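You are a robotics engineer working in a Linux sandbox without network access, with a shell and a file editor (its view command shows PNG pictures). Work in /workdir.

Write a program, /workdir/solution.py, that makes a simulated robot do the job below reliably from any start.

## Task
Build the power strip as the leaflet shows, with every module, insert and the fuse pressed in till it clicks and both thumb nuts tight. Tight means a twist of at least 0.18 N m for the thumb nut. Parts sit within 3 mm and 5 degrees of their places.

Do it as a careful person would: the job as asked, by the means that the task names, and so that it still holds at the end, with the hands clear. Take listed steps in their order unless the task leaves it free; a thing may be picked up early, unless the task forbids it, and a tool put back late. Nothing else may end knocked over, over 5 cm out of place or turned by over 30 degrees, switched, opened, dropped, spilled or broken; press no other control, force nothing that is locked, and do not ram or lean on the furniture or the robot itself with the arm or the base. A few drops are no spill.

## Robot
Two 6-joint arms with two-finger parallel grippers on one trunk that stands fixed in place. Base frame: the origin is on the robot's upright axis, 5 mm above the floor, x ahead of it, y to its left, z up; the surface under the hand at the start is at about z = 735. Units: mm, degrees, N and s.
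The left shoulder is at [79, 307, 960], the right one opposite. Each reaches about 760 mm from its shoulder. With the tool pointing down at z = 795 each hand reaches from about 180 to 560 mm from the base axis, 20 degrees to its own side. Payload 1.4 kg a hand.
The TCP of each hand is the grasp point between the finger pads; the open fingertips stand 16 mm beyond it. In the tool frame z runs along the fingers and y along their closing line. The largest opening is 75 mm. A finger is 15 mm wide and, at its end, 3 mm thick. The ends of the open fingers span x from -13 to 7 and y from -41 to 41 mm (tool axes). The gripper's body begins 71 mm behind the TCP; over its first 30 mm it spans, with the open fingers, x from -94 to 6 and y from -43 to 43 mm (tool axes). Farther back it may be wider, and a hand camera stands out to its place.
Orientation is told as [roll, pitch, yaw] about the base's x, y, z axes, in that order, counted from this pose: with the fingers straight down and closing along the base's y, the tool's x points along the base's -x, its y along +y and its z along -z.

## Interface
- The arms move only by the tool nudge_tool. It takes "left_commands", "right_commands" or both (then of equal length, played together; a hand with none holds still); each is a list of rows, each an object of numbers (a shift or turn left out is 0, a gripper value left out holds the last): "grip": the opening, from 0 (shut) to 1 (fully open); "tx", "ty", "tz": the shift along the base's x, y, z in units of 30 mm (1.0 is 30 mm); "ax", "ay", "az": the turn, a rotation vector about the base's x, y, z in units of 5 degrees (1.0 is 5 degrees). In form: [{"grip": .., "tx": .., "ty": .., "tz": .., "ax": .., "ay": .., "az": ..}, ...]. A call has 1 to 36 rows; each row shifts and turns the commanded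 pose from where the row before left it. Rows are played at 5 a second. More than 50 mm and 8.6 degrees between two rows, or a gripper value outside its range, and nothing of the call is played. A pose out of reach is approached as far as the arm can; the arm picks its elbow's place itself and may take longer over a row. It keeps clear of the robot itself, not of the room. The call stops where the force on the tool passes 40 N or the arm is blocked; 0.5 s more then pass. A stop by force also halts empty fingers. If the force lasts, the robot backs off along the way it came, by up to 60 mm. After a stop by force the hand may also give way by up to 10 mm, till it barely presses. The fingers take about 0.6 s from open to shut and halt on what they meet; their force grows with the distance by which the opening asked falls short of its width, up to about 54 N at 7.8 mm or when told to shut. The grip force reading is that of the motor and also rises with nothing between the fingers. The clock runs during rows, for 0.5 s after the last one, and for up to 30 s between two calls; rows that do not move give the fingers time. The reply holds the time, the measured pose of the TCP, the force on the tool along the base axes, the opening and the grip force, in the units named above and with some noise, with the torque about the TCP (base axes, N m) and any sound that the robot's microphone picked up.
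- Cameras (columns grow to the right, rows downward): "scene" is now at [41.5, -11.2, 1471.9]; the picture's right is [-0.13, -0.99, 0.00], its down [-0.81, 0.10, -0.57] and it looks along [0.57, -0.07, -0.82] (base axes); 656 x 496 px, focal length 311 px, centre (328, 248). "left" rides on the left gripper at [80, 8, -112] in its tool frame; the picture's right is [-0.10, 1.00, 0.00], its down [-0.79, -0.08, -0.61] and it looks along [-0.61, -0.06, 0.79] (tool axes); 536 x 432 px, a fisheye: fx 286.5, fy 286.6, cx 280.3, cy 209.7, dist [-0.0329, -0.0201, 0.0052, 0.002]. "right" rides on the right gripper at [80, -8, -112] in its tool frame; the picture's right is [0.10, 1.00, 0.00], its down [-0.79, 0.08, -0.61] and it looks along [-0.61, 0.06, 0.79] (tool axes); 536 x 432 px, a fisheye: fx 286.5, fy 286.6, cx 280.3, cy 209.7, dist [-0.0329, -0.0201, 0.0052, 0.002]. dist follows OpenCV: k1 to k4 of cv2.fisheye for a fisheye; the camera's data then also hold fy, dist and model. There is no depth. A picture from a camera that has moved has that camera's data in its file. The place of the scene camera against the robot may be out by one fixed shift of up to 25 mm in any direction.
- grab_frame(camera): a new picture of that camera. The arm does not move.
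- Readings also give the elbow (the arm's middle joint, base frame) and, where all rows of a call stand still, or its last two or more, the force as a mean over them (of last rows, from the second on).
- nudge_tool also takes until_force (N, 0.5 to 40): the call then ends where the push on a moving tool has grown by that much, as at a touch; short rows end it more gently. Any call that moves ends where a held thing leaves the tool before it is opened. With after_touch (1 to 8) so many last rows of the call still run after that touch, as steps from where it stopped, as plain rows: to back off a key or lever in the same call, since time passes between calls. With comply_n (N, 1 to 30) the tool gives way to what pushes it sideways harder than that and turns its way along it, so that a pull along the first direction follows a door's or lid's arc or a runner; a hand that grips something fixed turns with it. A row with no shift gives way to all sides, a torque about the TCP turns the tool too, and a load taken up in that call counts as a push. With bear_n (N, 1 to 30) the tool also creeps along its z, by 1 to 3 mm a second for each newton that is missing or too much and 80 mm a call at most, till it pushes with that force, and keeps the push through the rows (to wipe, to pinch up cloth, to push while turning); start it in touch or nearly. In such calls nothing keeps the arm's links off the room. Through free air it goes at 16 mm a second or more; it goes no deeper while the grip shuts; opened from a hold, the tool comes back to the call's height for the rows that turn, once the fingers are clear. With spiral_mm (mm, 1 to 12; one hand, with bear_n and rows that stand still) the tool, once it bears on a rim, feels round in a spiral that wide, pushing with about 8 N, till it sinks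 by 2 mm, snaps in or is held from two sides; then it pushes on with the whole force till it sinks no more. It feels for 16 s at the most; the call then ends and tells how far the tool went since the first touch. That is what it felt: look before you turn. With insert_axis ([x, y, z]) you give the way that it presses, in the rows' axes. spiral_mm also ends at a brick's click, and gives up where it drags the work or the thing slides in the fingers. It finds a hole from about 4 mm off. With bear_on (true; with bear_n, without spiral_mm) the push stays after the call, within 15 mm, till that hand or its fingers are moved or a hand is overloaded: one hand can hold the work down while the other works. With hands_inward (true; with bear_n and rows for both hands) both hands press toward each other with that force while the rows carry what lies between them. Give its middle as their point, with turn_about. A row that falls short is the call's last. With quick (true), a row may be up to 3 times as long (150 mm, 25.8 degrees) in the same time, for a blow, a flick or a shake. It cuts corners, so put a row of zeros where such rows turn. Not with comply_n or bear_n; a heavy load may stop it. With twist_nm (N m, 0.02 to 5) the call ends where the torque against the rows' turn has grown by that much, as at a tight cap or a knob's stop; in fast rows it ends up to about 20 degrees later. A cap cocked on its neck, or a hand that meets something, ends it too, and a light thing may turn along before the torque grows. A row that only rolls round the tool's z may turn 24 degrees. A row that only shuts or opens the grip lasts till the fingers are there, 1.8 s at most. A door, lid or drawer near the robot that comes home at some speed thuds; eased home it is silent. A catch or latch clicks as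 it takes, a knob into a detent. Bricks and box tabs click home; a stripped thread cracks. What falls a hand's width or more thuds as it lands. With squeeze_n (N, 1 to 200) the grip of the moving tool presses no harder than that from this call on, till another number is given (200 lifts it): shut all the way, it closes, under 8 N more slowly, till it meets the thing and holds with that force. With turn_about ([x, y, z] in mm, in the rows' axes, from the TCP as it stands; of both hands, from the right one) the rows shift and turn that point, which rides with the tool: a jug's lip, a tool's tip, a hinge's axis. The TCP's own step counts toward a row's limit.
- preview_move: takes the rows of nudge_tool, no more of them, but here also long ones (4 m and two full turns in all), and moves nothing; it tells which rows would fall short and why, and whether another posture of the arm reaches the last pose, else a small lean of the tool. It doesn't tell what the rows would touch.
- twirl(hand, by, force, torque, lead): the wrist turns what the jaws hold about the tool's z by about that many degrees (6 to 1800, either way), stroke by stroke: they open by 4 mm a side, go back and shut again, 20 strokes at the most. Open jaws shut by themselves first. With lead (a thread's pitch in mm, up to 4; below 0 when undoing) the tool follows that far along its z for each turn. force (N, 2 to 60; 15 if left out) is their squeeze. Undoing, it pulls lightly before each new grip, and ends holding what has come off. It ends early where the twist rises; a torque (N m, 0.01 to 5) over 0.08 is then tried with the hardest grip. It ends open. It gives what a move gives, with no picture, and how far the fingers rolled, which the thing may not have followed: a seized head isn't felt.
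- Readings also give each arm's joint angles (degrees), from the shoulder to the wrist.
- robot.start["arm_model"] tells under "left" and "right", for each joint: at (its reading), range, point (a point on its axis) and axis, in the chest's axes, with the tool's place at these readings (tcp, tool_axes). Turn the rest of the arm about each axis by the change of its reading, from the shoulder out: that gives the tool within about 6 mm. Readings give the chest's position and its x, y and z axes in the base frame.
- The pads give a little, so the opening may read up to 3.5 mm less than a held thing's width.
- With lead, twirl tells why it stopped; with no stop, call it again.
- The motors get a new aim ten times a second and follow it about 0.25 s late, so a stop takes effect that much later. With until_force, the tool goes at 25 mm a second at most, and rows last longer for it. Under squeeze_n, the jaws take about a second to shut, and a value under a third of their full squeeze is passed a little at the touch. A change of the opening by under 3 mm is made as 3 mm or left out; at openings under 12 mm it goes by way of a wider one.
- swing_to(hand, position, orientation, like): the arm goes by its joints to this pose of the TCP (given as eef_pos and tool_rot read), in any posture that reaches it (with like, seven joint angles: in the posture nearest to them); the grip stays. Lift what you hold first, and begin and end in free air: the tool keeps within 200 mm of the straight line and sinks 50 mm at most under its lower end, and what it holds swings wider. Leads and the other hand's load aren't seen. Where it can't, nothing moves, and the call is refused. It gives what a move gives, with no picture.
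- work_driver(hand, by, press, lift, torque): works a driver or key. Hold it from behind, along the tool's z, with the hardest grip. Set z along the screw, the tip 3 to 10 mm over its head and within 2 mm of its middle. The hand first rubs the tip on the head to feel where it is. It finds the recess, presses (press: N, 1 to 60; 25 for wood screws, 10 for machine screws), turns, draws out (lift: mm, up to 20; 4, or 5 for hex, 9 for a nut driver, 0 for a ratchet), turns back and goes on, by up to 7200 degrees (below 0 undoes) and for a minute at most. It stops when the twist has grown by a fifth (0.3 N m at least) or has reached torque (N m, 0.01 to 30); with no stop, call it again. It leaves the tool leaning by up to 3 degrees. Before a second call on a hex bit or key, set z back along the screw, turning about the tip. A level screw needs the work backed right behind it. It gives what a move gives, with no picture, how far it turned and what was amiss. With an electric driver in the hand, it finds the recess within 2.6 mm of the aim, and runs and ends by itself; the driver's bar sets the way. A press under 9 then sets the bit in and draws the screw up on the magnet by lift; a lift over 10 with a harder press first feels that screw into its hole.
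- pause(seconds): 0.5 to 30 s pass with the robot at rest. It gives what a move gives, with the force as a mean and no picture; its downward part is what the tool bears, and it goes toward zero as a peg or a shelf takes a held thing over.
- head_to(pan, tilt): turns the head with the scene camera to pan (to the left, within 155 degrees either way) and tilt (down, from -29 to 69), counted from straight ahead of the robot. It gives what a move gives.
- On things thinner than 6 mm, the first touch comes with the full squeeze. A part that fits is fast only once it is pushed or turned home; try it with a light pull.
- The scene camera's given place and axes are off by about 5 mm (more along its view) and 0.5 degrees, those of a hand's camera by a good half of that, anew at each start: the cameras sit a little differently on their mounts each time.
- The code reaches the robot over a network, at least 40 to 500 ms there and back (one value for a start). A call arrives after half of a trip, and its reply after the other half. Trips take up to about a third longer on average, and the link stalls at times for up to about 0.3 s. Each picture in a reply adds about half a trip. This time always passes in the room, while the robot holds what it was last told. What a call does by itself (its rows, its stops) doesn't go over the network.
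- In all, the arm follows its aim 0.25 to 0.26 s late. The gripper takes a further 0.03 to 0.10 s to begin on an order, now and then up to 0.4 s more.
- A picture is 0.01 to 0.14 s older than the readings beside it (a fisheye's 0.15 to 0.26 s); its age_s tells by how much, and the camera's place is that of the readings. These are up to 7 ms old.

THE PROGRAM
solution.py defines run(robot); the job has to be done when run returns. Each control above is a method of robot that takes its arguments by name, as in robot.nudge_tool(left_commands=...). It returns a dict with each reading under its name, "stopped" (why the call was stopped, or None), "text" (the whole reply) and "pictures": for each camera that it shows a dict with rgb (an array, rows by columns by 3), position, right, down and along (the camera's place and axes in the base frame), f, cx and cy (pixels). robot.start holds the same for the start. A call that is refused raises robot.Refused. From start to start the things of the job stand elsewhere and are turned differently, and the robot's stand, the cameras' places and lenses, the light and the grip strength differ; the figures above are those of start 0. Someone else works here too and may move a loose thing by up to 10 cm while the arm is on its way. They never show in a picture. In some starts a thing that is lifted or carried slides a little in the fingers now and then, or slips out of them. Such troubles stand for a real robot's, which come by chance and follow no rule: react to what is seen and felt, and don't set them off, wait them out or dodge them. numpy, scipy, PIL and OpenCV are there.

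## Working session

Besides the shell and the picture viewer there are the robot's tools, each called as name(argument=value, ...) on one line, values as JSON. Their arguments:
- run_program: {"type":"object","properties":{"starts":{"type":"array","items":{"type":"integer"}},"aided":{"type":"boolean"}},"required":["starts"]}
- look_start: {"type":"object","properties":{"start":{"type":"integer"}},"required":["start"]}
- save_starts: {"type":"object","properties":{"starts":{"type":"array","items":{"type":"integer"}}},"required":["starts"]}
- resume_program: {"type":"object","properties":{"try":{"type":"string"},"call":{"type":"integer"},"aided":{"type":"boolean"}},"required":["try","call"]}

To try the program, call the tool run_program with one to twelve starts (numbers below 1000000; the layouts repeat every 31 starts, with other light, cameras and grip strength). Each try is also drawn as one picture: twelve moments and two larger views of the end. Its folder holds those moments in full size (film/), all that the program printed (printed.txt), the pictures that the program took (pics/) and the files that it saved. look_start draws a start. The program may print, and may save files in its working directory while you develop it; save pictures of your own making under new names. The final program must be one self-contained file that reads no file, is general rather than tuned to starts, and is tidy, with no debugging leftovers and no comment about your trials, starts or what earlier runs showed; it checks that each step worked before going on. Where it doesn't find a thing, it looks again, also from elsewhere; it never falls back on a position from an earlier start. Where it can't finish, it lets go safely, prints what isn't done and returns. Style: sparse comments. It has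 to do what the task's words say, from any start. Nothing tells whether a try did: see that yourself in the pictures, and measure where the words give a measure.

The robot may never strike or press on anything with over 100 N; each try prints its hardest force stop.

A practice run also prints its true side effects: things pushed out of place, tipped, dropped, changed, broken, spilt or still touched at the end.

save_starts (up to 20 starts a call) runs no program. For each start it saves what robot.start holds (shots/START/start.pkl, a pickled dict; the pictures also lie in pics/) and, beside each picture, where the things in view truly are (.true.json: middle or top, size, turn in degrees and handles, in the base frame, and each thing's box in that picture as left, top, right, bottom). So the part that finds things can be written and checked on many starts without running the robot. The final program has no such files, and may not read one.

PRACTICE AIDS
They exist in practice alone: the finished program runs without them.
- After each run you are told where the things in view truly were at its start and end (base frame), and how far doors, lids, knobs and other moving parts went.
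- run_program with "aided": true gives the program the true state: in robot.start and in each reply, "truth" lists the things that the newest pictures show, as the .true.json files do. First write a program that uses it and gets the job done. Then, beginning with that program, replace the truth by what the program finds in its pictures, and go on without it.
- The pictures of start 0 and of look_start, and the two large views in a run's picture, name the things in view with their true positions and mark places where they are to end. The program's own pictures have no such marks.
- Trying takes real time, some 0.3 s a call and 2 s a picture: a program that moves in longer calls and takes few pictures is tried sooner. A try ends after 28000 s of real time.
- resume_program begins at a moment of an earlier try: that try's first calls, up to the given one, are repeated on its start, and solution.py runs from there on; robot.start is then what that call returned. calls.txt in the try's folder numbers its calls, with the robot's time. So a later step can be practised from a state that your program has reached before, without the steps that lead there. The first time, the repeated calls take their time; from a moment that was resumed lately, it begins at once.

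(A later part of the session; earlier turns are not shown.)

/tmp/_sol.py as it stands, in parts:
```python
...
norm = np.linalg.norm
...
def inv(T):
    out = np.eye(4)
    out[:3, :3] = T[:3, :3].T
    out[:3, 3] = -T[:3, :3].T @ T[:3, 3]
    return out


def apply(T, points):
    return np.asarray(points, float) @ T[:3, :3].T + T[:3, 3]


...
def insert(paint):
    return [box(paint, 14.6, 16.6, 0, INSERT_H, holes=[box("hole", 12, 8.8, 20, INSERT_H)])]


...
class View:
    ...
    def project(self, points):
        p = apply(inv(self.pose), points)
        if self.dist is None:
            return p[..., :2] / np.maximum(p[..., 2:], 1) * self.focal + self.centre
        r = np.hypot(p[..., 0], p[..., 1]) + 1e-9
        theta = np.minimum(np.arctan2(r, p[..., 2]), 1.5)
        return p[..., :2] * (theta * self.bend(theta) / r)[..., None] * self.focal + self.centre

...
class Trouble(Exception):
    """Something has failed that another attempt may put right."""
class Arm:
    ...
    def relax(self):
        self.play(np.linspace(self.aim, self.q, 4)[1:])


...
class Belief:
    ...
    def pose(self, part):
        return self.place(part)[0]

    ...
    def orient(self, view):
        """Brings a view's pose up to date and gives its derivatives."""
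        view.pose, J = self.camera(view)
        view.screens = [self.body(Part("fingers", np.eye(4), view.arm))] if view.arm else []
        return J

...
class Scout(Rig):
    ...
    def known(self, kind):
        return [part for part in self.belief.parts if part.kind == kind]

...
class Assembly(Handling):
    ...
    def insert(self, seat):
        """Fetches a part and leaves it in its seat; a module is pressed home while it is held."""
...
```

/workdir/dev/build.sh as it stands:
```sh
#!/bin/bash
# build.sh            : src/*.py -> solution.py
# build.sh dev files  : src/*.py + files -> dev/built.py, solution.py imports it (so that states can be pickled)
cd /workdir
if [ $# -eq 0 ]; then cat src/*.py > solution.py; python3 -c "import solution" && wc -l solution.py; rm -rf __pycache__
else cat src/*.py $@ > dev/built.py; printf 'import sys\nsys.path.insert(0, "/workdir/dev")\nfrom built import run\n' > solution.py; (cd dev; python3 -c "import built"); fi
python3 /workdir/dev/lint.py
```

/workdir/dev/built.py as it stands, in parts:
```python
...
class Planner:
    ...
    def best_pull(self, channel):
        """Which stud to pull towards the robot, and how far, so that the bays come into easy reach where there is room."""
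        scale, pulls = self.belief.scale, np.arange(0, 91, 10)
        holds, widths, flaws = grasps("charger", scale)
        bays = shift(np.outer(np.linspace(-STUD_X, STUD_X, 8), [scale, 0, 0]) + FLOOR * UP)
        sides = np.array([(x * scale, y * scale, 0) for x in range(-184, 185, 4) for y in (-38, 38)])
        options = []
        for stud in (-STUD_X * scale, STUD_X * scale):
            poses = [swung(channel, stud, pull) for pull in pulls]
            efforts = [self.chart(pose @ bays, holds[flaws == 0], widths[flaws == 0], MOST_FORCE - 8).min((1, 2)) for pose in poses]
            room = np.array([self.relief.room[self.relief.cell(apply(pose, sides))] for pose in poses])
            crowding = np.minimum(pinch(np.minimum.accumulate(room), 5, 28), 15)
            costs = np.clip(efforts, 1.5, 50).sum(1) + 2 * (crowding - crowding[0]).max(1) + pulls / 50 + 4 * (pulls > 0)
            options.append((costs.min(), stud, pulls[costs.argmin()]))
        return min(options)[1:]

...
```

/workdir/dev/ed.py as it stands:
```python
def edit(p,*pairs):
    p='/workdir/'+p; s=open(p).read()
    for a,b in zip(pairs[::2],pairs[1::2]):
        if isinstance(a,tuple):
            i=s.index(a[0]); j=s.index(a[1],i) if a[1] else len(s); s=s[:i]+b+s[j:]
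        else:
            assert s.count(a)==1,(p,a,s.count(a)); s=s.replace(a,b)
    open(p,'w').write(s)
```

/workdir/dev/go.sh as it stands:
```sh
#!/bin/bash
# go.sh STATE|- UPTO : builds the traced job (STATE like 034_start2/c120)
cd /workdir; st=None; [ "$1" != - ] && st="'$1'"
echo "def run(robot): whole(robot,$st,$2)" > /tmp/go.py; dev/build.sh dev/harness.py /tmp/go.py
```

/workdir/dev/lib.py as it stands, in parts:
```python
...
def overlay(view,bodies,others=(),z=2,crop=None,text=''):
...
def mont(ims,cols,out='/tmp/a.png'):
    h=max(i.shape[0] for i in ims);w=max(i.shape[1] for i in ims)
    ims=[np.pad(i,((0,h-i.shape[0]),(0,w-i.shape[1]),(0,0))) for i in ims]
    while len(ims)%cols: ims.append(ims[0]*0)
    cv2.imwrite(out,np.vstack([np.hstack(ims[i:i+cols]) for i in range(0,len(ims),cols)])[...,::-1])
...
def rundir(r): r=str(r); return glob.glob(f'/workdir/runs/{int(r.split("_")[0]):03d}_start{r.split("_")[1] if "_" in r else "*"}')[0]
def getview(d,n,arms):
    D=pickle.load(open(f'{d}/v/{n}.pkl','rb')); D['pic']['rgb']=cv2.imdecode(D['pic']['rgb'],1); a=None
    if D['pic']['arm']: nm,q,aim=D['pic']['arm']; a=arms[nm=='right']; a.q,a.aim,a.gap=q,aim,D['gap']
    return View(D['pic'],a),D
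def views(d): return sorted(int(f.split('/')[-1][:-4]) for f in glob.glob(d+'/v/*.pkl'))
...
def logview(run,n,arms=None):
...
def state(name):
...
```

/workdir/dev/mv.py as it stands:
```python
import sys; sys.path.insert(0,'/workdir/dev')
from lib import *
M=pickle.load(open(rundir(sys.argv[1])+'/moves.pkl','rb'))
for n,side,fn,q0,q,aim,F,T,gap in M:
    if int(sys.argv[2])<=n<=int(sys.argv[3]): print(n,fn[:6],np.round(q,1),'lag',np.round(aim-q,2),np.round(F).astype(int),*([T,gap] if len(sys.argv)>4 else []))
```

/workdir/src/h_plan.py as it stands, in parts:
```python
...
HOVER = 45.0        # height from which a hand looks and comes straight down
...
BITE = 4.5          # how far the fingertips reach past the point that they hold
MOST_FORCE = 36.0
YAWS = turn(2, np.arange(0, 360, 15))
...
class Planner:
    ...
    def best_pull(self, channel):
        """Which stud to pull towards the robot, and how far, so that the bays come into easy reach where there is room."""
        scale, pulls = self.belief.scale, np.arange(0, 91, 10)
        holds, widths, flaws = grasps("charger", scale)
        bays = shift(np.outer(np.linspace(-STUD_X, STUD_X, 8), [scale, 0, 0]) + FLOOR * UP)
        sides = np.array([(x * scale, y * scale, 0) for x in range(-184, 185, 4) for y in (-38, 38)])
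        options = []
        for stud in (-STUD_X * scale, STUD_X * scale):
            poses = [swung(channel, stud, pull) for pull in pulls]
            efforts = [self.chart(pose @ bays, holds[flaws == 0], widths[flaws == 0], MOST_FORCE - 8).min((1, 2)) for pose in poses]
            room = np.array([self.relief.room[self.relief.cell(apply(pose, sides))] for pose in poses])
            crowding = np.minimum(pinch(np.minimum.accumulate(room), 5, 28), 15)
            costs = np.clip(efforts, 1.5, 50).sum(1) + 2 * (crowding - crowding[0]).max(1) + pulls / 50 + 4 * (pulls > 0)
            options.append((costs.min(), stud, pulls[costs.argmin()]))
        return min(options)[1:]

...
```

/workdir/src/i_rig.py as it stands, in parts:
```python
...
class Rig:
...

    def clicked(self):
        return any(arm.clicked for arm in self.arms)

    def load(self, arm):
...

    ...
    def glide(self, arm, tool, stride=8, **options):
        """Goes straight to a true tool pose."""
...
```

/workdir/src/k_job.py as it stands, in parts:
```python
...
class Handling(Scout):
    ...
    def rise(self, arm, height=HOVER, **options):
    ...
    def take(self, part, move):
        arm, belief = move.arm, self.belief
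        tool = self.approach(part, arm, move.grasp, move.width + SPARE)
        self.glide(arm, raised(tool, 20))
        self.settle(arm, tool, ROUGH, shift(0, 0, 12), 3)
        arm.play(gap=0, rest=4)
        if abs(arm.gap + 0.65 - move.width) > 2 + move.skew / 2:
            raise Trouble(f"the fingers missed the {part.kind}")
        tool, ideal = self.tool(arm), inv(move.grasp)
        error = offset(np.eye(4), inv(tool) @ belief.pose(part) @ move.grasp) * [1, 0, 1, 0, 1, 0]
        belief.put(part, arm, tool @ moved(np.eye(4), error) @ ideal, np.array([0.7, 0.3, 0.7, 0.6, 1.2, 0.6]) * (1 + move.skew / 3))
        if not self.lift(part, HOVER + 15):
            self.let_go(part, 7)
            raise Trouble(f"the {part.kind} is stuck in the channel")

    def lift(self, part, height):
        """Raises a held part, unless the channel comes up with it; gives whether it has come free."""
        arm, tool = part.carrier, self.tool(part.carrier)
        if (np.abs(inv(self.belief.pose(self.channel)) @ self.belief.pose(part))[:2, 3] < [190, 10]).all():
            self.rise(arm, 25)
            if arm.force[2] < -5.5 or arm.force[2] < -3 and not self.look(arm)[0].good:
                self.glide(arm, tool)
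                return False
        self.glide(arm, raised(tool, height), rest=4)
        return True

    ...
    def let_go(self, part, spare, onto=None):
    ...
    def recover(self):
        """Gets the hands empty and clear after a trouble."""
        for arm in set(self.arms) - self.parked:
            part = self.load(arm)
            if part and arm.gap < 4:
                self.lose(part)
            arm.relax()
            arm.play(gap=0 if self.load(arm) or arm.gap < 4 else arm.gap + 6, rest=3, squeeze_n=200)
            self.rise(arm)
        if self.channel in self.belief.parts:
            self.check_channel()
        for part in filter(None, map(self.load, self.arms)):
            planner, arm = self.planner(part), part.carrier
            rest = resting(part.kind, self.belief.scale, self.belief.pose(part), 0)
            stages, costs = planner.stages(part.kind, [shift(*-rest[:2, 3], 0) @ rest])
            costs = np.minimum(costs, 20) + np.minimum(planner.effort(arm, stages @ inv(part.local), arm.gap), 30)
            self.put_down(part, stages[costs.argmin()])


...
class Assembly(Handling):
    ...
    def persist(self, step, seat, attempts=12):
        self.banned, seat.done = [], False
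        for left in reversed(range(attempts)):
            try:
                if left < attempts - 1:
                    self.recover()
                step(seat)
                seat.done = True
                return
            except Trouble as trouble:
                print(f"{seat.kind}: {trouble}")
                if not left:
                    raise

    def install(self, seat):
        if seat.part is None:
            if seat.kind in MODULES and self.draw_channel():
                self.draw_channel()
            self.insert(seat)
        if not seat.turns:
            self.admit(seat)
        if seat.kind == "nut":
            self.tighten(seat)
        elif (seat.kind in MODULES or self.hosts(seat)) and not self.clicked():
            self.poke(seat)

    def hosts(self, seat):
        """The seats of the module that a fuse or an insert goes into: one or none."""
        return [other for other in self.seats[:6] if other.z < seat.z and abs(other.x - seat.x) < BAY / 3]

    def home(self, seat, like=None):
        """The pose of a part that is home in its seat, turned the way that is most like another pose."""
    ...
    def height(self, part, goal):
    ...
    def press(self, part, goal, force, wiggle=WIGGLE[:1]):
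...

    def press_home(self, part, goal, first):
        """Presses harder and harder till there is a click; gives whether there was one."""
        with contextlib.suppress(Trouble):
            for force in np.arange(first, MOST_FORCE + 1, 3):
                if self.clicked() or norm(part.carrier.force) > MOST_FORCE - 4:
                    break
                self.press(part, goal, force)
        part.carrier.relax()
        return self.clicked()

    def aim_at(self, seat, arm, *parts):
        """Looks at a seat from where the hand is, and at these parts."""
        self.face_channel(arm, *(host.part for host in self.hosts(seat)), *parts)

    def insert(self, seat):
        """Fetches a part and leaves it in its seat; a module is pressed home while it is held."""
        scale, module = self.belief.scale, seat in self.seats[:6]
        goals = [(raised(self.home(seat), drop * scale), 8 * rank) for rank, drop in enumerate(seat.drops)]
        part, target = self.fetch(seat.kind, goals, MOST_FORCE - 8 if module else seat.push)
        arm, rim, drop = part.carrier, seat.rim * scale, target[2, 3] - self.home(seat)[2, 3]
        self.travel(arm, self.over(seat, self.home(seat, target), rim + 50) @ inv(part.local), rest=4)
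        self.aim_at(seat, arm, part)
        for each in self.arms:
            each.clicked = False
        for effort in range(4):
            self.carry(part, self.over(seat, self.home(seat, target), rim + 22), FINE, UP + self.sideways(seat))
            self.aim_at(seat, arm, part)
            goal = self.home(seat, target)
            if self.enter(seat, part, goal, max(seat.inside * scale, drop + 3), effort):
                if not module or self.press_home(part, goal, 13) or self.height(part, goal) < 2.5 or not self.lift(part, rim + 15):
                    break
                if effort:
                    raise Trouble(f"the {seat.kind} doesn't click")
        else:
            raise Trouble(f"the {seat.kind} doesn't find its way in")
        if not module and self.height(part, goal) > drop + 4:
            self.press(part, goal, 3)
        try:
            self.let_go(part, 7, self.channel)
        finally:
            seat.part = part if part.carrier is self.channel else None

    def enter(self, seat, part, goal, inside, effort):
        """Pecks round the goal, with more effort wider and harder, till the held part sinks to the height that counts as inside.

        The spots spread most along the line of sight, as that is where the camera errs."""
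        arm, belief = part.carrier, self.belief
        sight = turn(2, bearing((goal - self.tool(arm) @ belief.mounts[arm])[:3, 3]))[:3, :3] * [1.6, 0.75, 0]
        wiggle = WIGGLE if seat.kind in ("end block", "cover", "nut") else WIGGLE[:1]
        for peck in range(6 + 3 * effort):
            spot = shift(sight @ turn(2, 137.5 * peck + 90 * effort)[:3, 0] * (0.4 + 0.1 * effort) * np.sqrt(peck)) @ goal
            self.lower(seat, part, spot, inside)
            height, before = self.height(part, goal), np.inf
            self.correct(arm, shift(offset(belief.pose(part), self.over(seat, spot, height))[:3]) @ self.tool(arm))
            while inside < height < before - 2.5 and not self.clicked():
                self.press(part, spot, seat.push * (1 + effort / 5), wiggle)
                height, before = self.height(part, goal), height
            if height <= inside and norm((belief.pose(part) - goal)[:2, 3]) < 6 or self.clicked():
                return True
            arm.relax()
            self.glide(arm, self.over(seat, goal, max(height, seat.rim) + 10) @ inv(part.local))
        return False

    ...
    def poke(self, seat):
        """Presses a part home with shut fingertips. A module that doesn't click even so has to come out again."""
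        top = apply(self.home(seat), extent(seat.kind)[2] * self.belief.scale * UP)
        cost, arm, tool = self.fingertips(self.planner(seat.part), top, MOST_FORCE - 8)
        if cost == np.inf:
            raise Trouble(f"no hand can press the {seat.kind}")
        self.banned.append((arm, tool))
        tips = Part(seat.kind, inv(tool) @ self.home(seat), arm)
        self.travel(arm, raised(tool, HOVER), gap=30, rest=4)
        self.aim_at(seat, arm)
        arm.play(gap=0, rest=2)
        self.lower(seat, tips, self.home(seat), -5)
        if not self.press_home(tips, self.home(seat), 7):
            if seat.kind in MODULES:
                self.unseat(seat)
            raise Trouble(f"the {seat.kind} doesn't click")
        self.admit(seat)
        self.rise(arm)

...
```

```bash
cd /workdir; export OMP_NUM_THREADS=1; V=1 python dev/lg.py 047_96 79 110; python dev/lg.py 047_96 110 200; python dev/mv.py 47_96 84 101 g | cut -c1-150; python - <<'E'
import sys; sys.path.insert(0,'dev')
from lib import *
d=rundir('47_96'); ns=views(d); print(ns)
mont([overlay(*logview('47_96',n),z=1) for n in ns[:2]]+[cv2.imread(sorted(glob.glob(d+'/film/*'))[-1])[...,::-1]],3)
E
```

```text
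 @81 cha .87 1026 [-.4 .6 0] s1[-.4 .6 .1] @97 cha .87 969 [-6.1 1.3 5] 97 draw_channel (18) True [560 87.7] @101 cha .92 1360 [-.5 -.6 -.7] s1[-1.5 -.2 -2.3]
 112 draw_channel (15) True [551 90]
112 take fuse right at [612 -170 744] w 49.2 lean 30 -> 30 [380 150 744] stage 14.2 s1[0 -.4 -1.2] gap 48.4 [-2.6 -2.8 -.2] s1[-2.7 -.8 -2.1]
129 take fuse left at [378 149 744] w 47.1 lean 0 -> 0 [558 215 750] final 5.8 s1[0 .8 -.1] gap 46.4 [-.8 -1.1 -.1] s2[.7 -2 -.2] 145L[.6 -.6 8.3] F10[-2.9 -.4 4.7] *snap* F13[1.4 -1.2 .4] 151 admit (0) 0 [-4.9 3.7 .4] 0
== 151 fuse 124s
== 151 end 124s 151 recover END 158 130s undone []
84 draw_c [22.3 63.  56.4 27.4 -1.3  2.9] lag [ 0.08  0.97  0.27 -0.42  0.09 -0.05] [ 0 -1  1] [0.0, 0.07, 0.01] 5.5
85 bear [22.4 61.  60.9 23.1 -1.3  3.1] lag [ 0.72 -0.25  1.53  3.68 -0.78  0.56] [8 2 2] [-0.09, 0.28, 0.02] 5.5
86 bear [22.7 58.4 66.5 19.7 -0.7  4.1] lag [ 0.85 -0.04  0.77  4.69 -1.13 -0.12] [6 0 2] [0.01, 0.26, 0.01] 5.5
87 bear [23.  56.1 70.9 17.5 -0.4  4.6] lag [ 0.98 -0.01  0.79  4.76 -1.17 -0.23] [7 0 2] [0.33, 0.2, -0.02] 5.5
88 bear [23.4 54.  74.9 15.7  0.1  5. ] lag [ 1.   -0.08  0.87  4.65 -1.44 -0.29] [6 0 1] [0.06, 0.17, -0.02] 5.5
89 bear [23.9 52.2 78.4 14.1  0.3  5.5] lag [ 1.03 -0.26  1.23  4.38 -1.5  -0.33] [6 0 1] [0.07, 0.21, -0.05] 5.5
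90 bear [24.4 50.1 82.4 12.3  0.6  5.8] lag [ 1.03 -0.07  0.86  4.47 -1.47 -0.24] [6 0 2] [0.04, 0.28, -0.01] 5.5
91 bear [24.9 48.3 85.8 10.9  0.8  6.1] lag [ 0.99 -0.12  0.99  4.19 -1.45 -0.18] [4 0 3] [0.09, 0.31, 0.04] 5.5
92 bear [25.4 46.6 89.1  9.2  1.1  6.6] lag [ 0.96 -0.16  0.93  4.41 -1.51 -0.18] [5 0 2] [0.06, 0.27, 0.03] 5.5
93 bear [26.  45.  92.3  7.7  1.3  7.1] lag [ 0.97 -0.22  1.    4.43 -1.4  -0.23] [5 0 2] [-0.02, 0.16, 0.01] 5.5
94 relax [25.8 45.  92.3  7.6  1.5  7.1] lag [ 0.12  0.03 -0.    0.14 -0.27 -0.04] [0 0 0] [0.02, -0.05, 0.01] 5.5
95 draw_c [25.9 44.9 92.3  7.6  1.6  7.2] lag [ 0.1   0.04  0.    0.13 -0.28 -0.07] [1 0 0] [-0.01, -0.01, 0.01] 32.5
96 glide [25.5 40.6 89.3 15.5  1.3  7. ] lag [ 0.02 -1.44 -0.3   0.38 -0.04 -0.17] [ 0  1 -2] [-0.01, -0.05, 0.01] 32.5
98 cross [-42.9   7.3  97.   75.8   0.   -2.8] lag [-0.25 -0.53  0.24  0.46 -0.39 -0.48] [ 2 -1  1] [-0.06, 0.01, 0.0] 32.5
100 cross [ -4.7  61.7  44.8  59.9  -3.6 -12.5] lag [ 0.01  1.31 -1.22  0.31 -0.08 -0.14] [-3  1  1] [-0.02, 0.04, 0.0] 31.9
[81, 97, 101, 112, 116, 122, 129, 133, 139, 143, 158]
```

View /tmp/a.png

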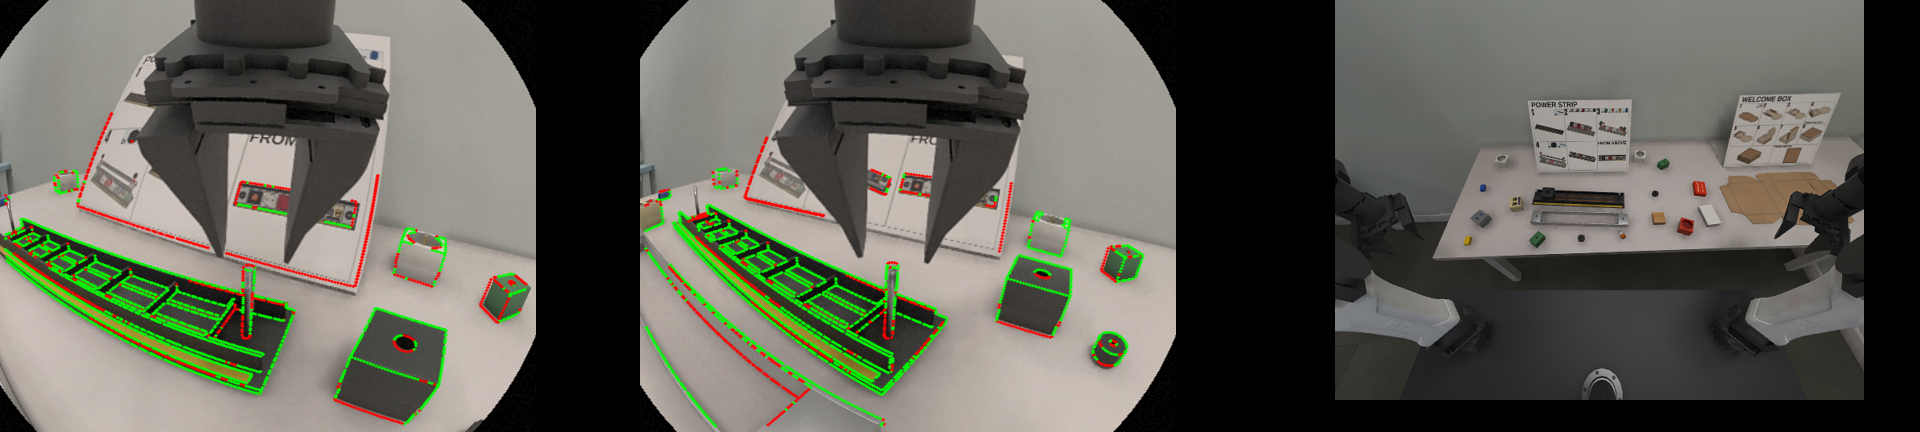

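```bash
cd /workdir; export OMP_NUM_THREADS=1; python - <<'E'
import sys; sys.path.insert(0,'dev')
from ed import edit
edit('src/h_plan.py','np.arange(0, 91, 10)','np.r_[0, 20:91:10]')
E
dev/go.sh 045_start100/c175 5; echo "GRIP_HEIGHT['charger']=GRIP_HEIGHT['white module']=21.5" >> dev/built.py
```

```text
(no output)
```

resume_program(try="045_start100", call=175, aided=true)

```text
start 100: the program ran to its end; ended at 699 s after 141 calls; force stops 1, the hardest at 40 N; side effects: none; picture: runs/048_start100/film.png
truly, at the start (base frame, mm): module channel middle [489.0, -141.0, 770.0], turned -108.0 degrees; end block middle [590.0, 136.0, 758.0], turned -40.0 degrees; end block middle [174.0, -465.0, 758.0], turned 168.0 degrees; strip cover middle [328.0, -194.0, 754.0], turned 77.0 degrees; fuse module middle [332.0, -550.0, 761.0], turned -30.0 degrees; mains module middle [406.0, 295.0, 761.0], turned -98.0 degrees; mains module middle [389.0, -467.0, 761.0], turned -88.0 degrees; mains module middle [208.0, -358.0, 761.0], turned -82.0 degrees; charger module middle [508.0, 138.0, 761.0], turned 11.0 degrees; data module middle [550.0, 294.0, 761.0], turned -92.0 degrees; data insert middle [654.0, 218.0, 751.0], turned -96.0 degrees; data insert middle [697.0, 120.0, 751.0], turned 99.0 degrees; fuse carrier middle [366.0, -396.0, 752.0], turned -85.0 degrees; thumb nut middle [213.0, -275.0, 751.0], turned 104.0 degrees; thumb nut middle [466.0, -360.0, 751.0], turned 3.0 degrees; fuse block middle [250.0, -442.0, 753.0], turned -101.0 degrees
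truly, at the end (base frame, mm): module channel middle [467.0, -155.0, 770.0], turned -108.0 degrees; end block middle [590.0, 136.0, 758.0], turned -40.0 degrees; end block middle [174.0, -465.0, 758.0], turned 168.0 degrees; strip cover middle [328.0, -194.0, 754.0], turned 77.0 degrees; fuse module middle [500.0, -49.0, 766.0], turned 72.0 degrees; mains module middle [487.0, -92.0, 767.0], turned -108.0 degrees; mains module middle [473.0, -134.0, 766.0], turned -108.0 degrees; mains module middle [460.0, -176.0, 768.0], turned 72.0 degrees; charger module middle [447.0, -219.0, 767.0], turned 72.0 degrees; data module middle [550.0, 294.0, 761.0], turned -92.0 degrees; data insert middle [654.0, 218.0, 751.0], turned -96.0 degrees; data insert middle [697.0, 120.0, 751.0], turned 99.0 degrees; fuse carrier middle [366.0, -396.0, 752.0], turned -85.0 degrees; thumb nut middle [213.0, -275.0, 751.0], turned 104.0 degrees; thumb nut middle [466.0, -360.0, 751.0], turned 3.0 degrees; fuse block middle [250.0, -442.0, 753.0], turned -101.0 degrees
white module: the right arm stopped short: stopped in row 1 (right hand): the force on the tool passed its limit at 40 N (the readings are from after the stop); the commanded pose is now the measured one
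```

```bash
cd /workdir; python dev/lg.py 048_100 | cut -c1-1100
```

```text
175 take white right at [213 -358 744] w 43.4 lean -24 -> -24 [380 50 744] stage 15.2 s1[-.2 -.3 .4] gap 43 [-.5 .4 0] s1[-2.7 .9 -2.5]
190 take white right at [379 50.3 744] w 41.6 lean 6 -> 6 [487 -156 750] final 7 s1[-.7 .2 -1.2] gap 41.1 [-1.2 -2.7 -.6] s2[-.6 .3 -.1] 203L[-.2 .5 10.8] F10[-1 -.5 4.3] F13[.6 .7 1.8] F16[-.5 -.2 1.6] F19[-.5 1 2.1] F22[.2 .9 1.8] F25[.2 -.1 1.9] F28[1.8 -1.4 -2.4] F31[1.6 -1.3 -2.7]
TROUBLE 215 the right arm stopped short: stopped in row 1 (right hand): the force on the tool passed its limit at 40 N 215 recover @222 cha .10 22 BAD s1[-1.1 -.8 -.1]
231 take white right at [378 50.2 744] w 41.6 lean 18 -> 18 [464 -170 749] final 7.7 s1[-.9 -.1 0] gap 40.9 [-1.1 -.6 -.1] s2[-.4 .2 .2] 244L[-.5 .2 9.6] F10[.9 2 5] F13[-1.2 .9 3.3] F16[-.2 1.8 1.6] F19[-2.1 -.5 .5] F22[-2.3 -.6 1.8] F25[1.2 .3 -.6] F28[1.4 -.4 -2.5] F31[-.4 -1.9 -2.7] 257 gauge (0) 1.2 257 admit (1) 0 [-6.5 -4.6 2.8] 0 257 fingertips (0) .1 right 0 263L[1.1 -2.4 -11.1] F7[2.5 -1.9 -11.7] F10[1.8 -2.5 -11.6] *snap* F13[2.3 -2.3 -12.7] 267 admit (0) 0 [-5.6 -5 1.8] 1
== 268 white 197s
268 take charger left at [510 140 744] w 41.6 lean 6 -> 6 [380 50 744] stage 12.4 @272 cha .96 89 [2.5 1.3 1.5] s2[-.4 1.1 -.5] gap 40.9 [-.7 -.8 -.1] s1[-.4 2.2 .2]
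286 take charger right at [379 51.4 743] w 41.6 lean 12 -> 12 [452 -213 749] final 7.3 @290 cha .89 413 [2.8 .7 1.2] s1[-.1 -1.1 0] gap 40.9 [.2 -.2 .1] s2[-1.4 -.5 -.5] 301L[-.1 0 11.1] F10[2.1 -.4 6.9] F10[1.1 0 5] F13[2.1 .1 4.2] *snap* F16[.7 -.7 .1] 309 admit (0) 0 [-5.8 -3.5 .8] 1
== 309 charger 271s
== 309 end 271s 309 recover END 316 277s undone []
```

```bash
cd /workdir; export OMP_NUM_THREADS=1; python - <<'E'
import sys; sys.path.insert(0,'dev')
from ed import edit
edit('src/h_plan.py','MOST_FORCE = 36.0','MOST_FORCE = 28.0','widths[flaws == 0], MOST_FORCE - 8)','widths[flaws == 0], MOST_FORCE)')
edit('src/k_job.py',
'''            self.let_go(part, 7)
            raise Trouble(f"the {part.kind} is stuck''','''            raise Trouble(f"the {part.kind} is stuck''',
'''"""Raises a held part, unless the channel comes up with it; gives whether it has come free."""''',
'''"""Raises a held part and gives whether it has come free. If the channel comes up with it, it is left there."""''',
'''                self.glide(arm, tool)
                return False''','''                self.glide(arm, tool)
                self.let_go(part, 7, self.channel)
                return False''',
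'''squeeze_n=200)
            self.rise(arm)
        if self.channel''','''squeeze_n=200)
            if self.load(arm):
                self.lift(part, HOVER)
            else:
                self.rise(arm)
        if self.channel''',
'''        self.banned, seat.done = [], False
''','''        self.banned, seat.done = [], False
        self.listen()
''',
'''        for each in self.arms:
            each.clicked = False
''','''        self.listen()
''',
'''        if seat.part is None:
''','''        if not self.occupant(seat):
''',
'''            self.insert(seat)
''','''            self.insert(seat)
        seat.part = self.occupant(seat)
''',
'''    def hosts(self, seat):''','''    def occupant(self, seat):
        """The part that has been left on the channel for a seat, if any."""
        taken = [other.part for other in self.seats if other is not seat]
        return next((part for part in self.known(seat.kind) if part.carrier is self.channel and part not in taken), None)

    def hosts(self, seat):''',
('''    def press_home(''','''    def aim_at('''),'''    def press_home(self, part, goal, forces):
        """Presses harder and harder till there is a click; gives whether there was one."""
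        with contextlib.suppress(Trouble):
            for force in forces:
                if self.clicked() or norm(part.carrier.force) > forces[-1]:
                    break
                self.press(part, goal, force)
            part.carrier.relax()
        return self.clicked()

''',
'MOST_FORCE - 8 if module','MOST_FORCE if module','top, MOST_FORCE - 8)','top, MOST_FORCE)',
('''                if not module or self.press_home(part, goal, 13)''','''    def enter('''),'''                if module:
                    self.press_home(part, goal, np.arange(13, MOST_FORCE + 1, 3))
                elif self.height(part, goal) > drop + 4:
                    self.press(part, goal, 3)
                if not module or self.clicked() or self.height(part, goal) < 2.5 + 2 * effort:
                    return self.let_go(part, 7, self.channel)
                if not self.lift(part, rim + 15):
                    return
        raise Trouble(f"the {seat.kind} doesn't find its way in")

''',
'self.press_home(tips, self.home(seat), 7)','self.press_home(tips, self.home(seat), np.arange(7, MOST_FORCE + 4, 3))')
edit('src/i_rig.py','''    def clicked(self):''','''    def listen(self):
        for arm in self.arms:
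            arm.clicked = False

    def clicked(self):''')
E
cat > dev/dr.py <<'E'
import sys,re; sys.path.insert(0,'/workdir/dev')
from lib import *
NAME={'fuse module':'fuse module','white module':'mains module','red module':'mains module','charger':'charger module','data module':'data module','end block':'end block','fuse':'fuse carrier','blue insert':'data insert','nut':'thumb nut'}
def scenes():
    for s in (33,36,37,43,46):
        d=rundir(f'44_{s}')
        for kind,c,n,t,st,T in pickle.load(open(d+'/drops.pkl','rb')):
            job=state(f'44_{s}/{c}'); B=job.belief; v,D=getview(d,n,job.arms); B.x,B.P,L=pickle.loads(st)
            for p,l in zip(B.parts,L): p.local=l
            B.orient(v); T=[x for x in T if x['name']==NAME[str(kind)]]
            yield s,c,n,str(kind),job,v,t,T and min(T,key=lambda x:norm(np.array(x['centre'][:2])-t[:2]))
if __name__=='__main__':
    ims=[]; last=None
    for s,c,n,kind,job,v,t,T in scenes():
        if (s,c)==last: continue
        last=s,c; B=job.belief
        print(s,c,n,kind,T and (np.round(apply(inv(B.pose(job.channel)),T['centre'])),T['tilt'],'from trace',round(norm(np.array(T['centre'][:2])-t[:2]))))
        u=v.project(np.array([T['centre'] if T else t]))[0]; x,y=np.clip(u-90,0,[536-180,432-180]).astype(int)
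        ims.append(overlay(v,[],z=1.6,crop=(x,y,x+180,y+180),text=f'{s}/{n} {kind}'))
    mont(ims,5)
E
python dev/dr.py
```

```text
33 91 94 data module (array([-132.,    4.,   38.]), 30, 'from trace', 18)
33 117 119 white module (array([121.,  -5.,  37.]), 11, 'from trace', 11)
33 139 141 fuse module (array([ 30., -60.,  30.]), 39, 'from trace', 22)
33 165 168 blue insert (array([-25., -13.,  15.]), 90, 'from trace', 45)
36 88 91 fuse module (array([-114.,  -15.,   35.]), 0, 'from trace', 10)
36 113 115 white module (array([114., -21.,  32.]), 24, 'from trace', 5)
36 137 139 data module (array([ -47., -116.,   25.]), 40, 'from trace', 15)
36 159 162 nut (array([  4., -35.,  25.]), 0, 'from trace', 11)
37 89 91 charger (array([-176.,  -85.,   22.]), 90, 'from trace', 96)
37 114 117 end block (array([129., -70.,  14.]), 180, 'from trace', 47)
37 136 138 white module (array([ 128., -134.,   25.]), 38, 'from trace', 15)
37 159 162 nut (array([ -9., -12.,  16.]), 152, 'from trace', 31)
43 133 135 white module (array([114., -16.,  39.]), 12, 'from trace', 7)
43 156 158 data module (array([-251., -417., -715.]), 90, 'from trace', 394)
43 178 181 nut (array([ 4., 17., 29.]), 158, 'from trace', 35)
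46 96 98 data module (array([-120.,    6.,   36.]), 13, 'from trace', 5)
46 122 125 fuse module (array([117.,  10.,  37.]), 28, 'from trace', 13)
46 145 147 white module (array([ 203., -161.,   29.]), 40, 'from trace', 23)
46 174 177 fuse (array([-37.,   5.,  16.]), 81, 'from trace', 40)
```

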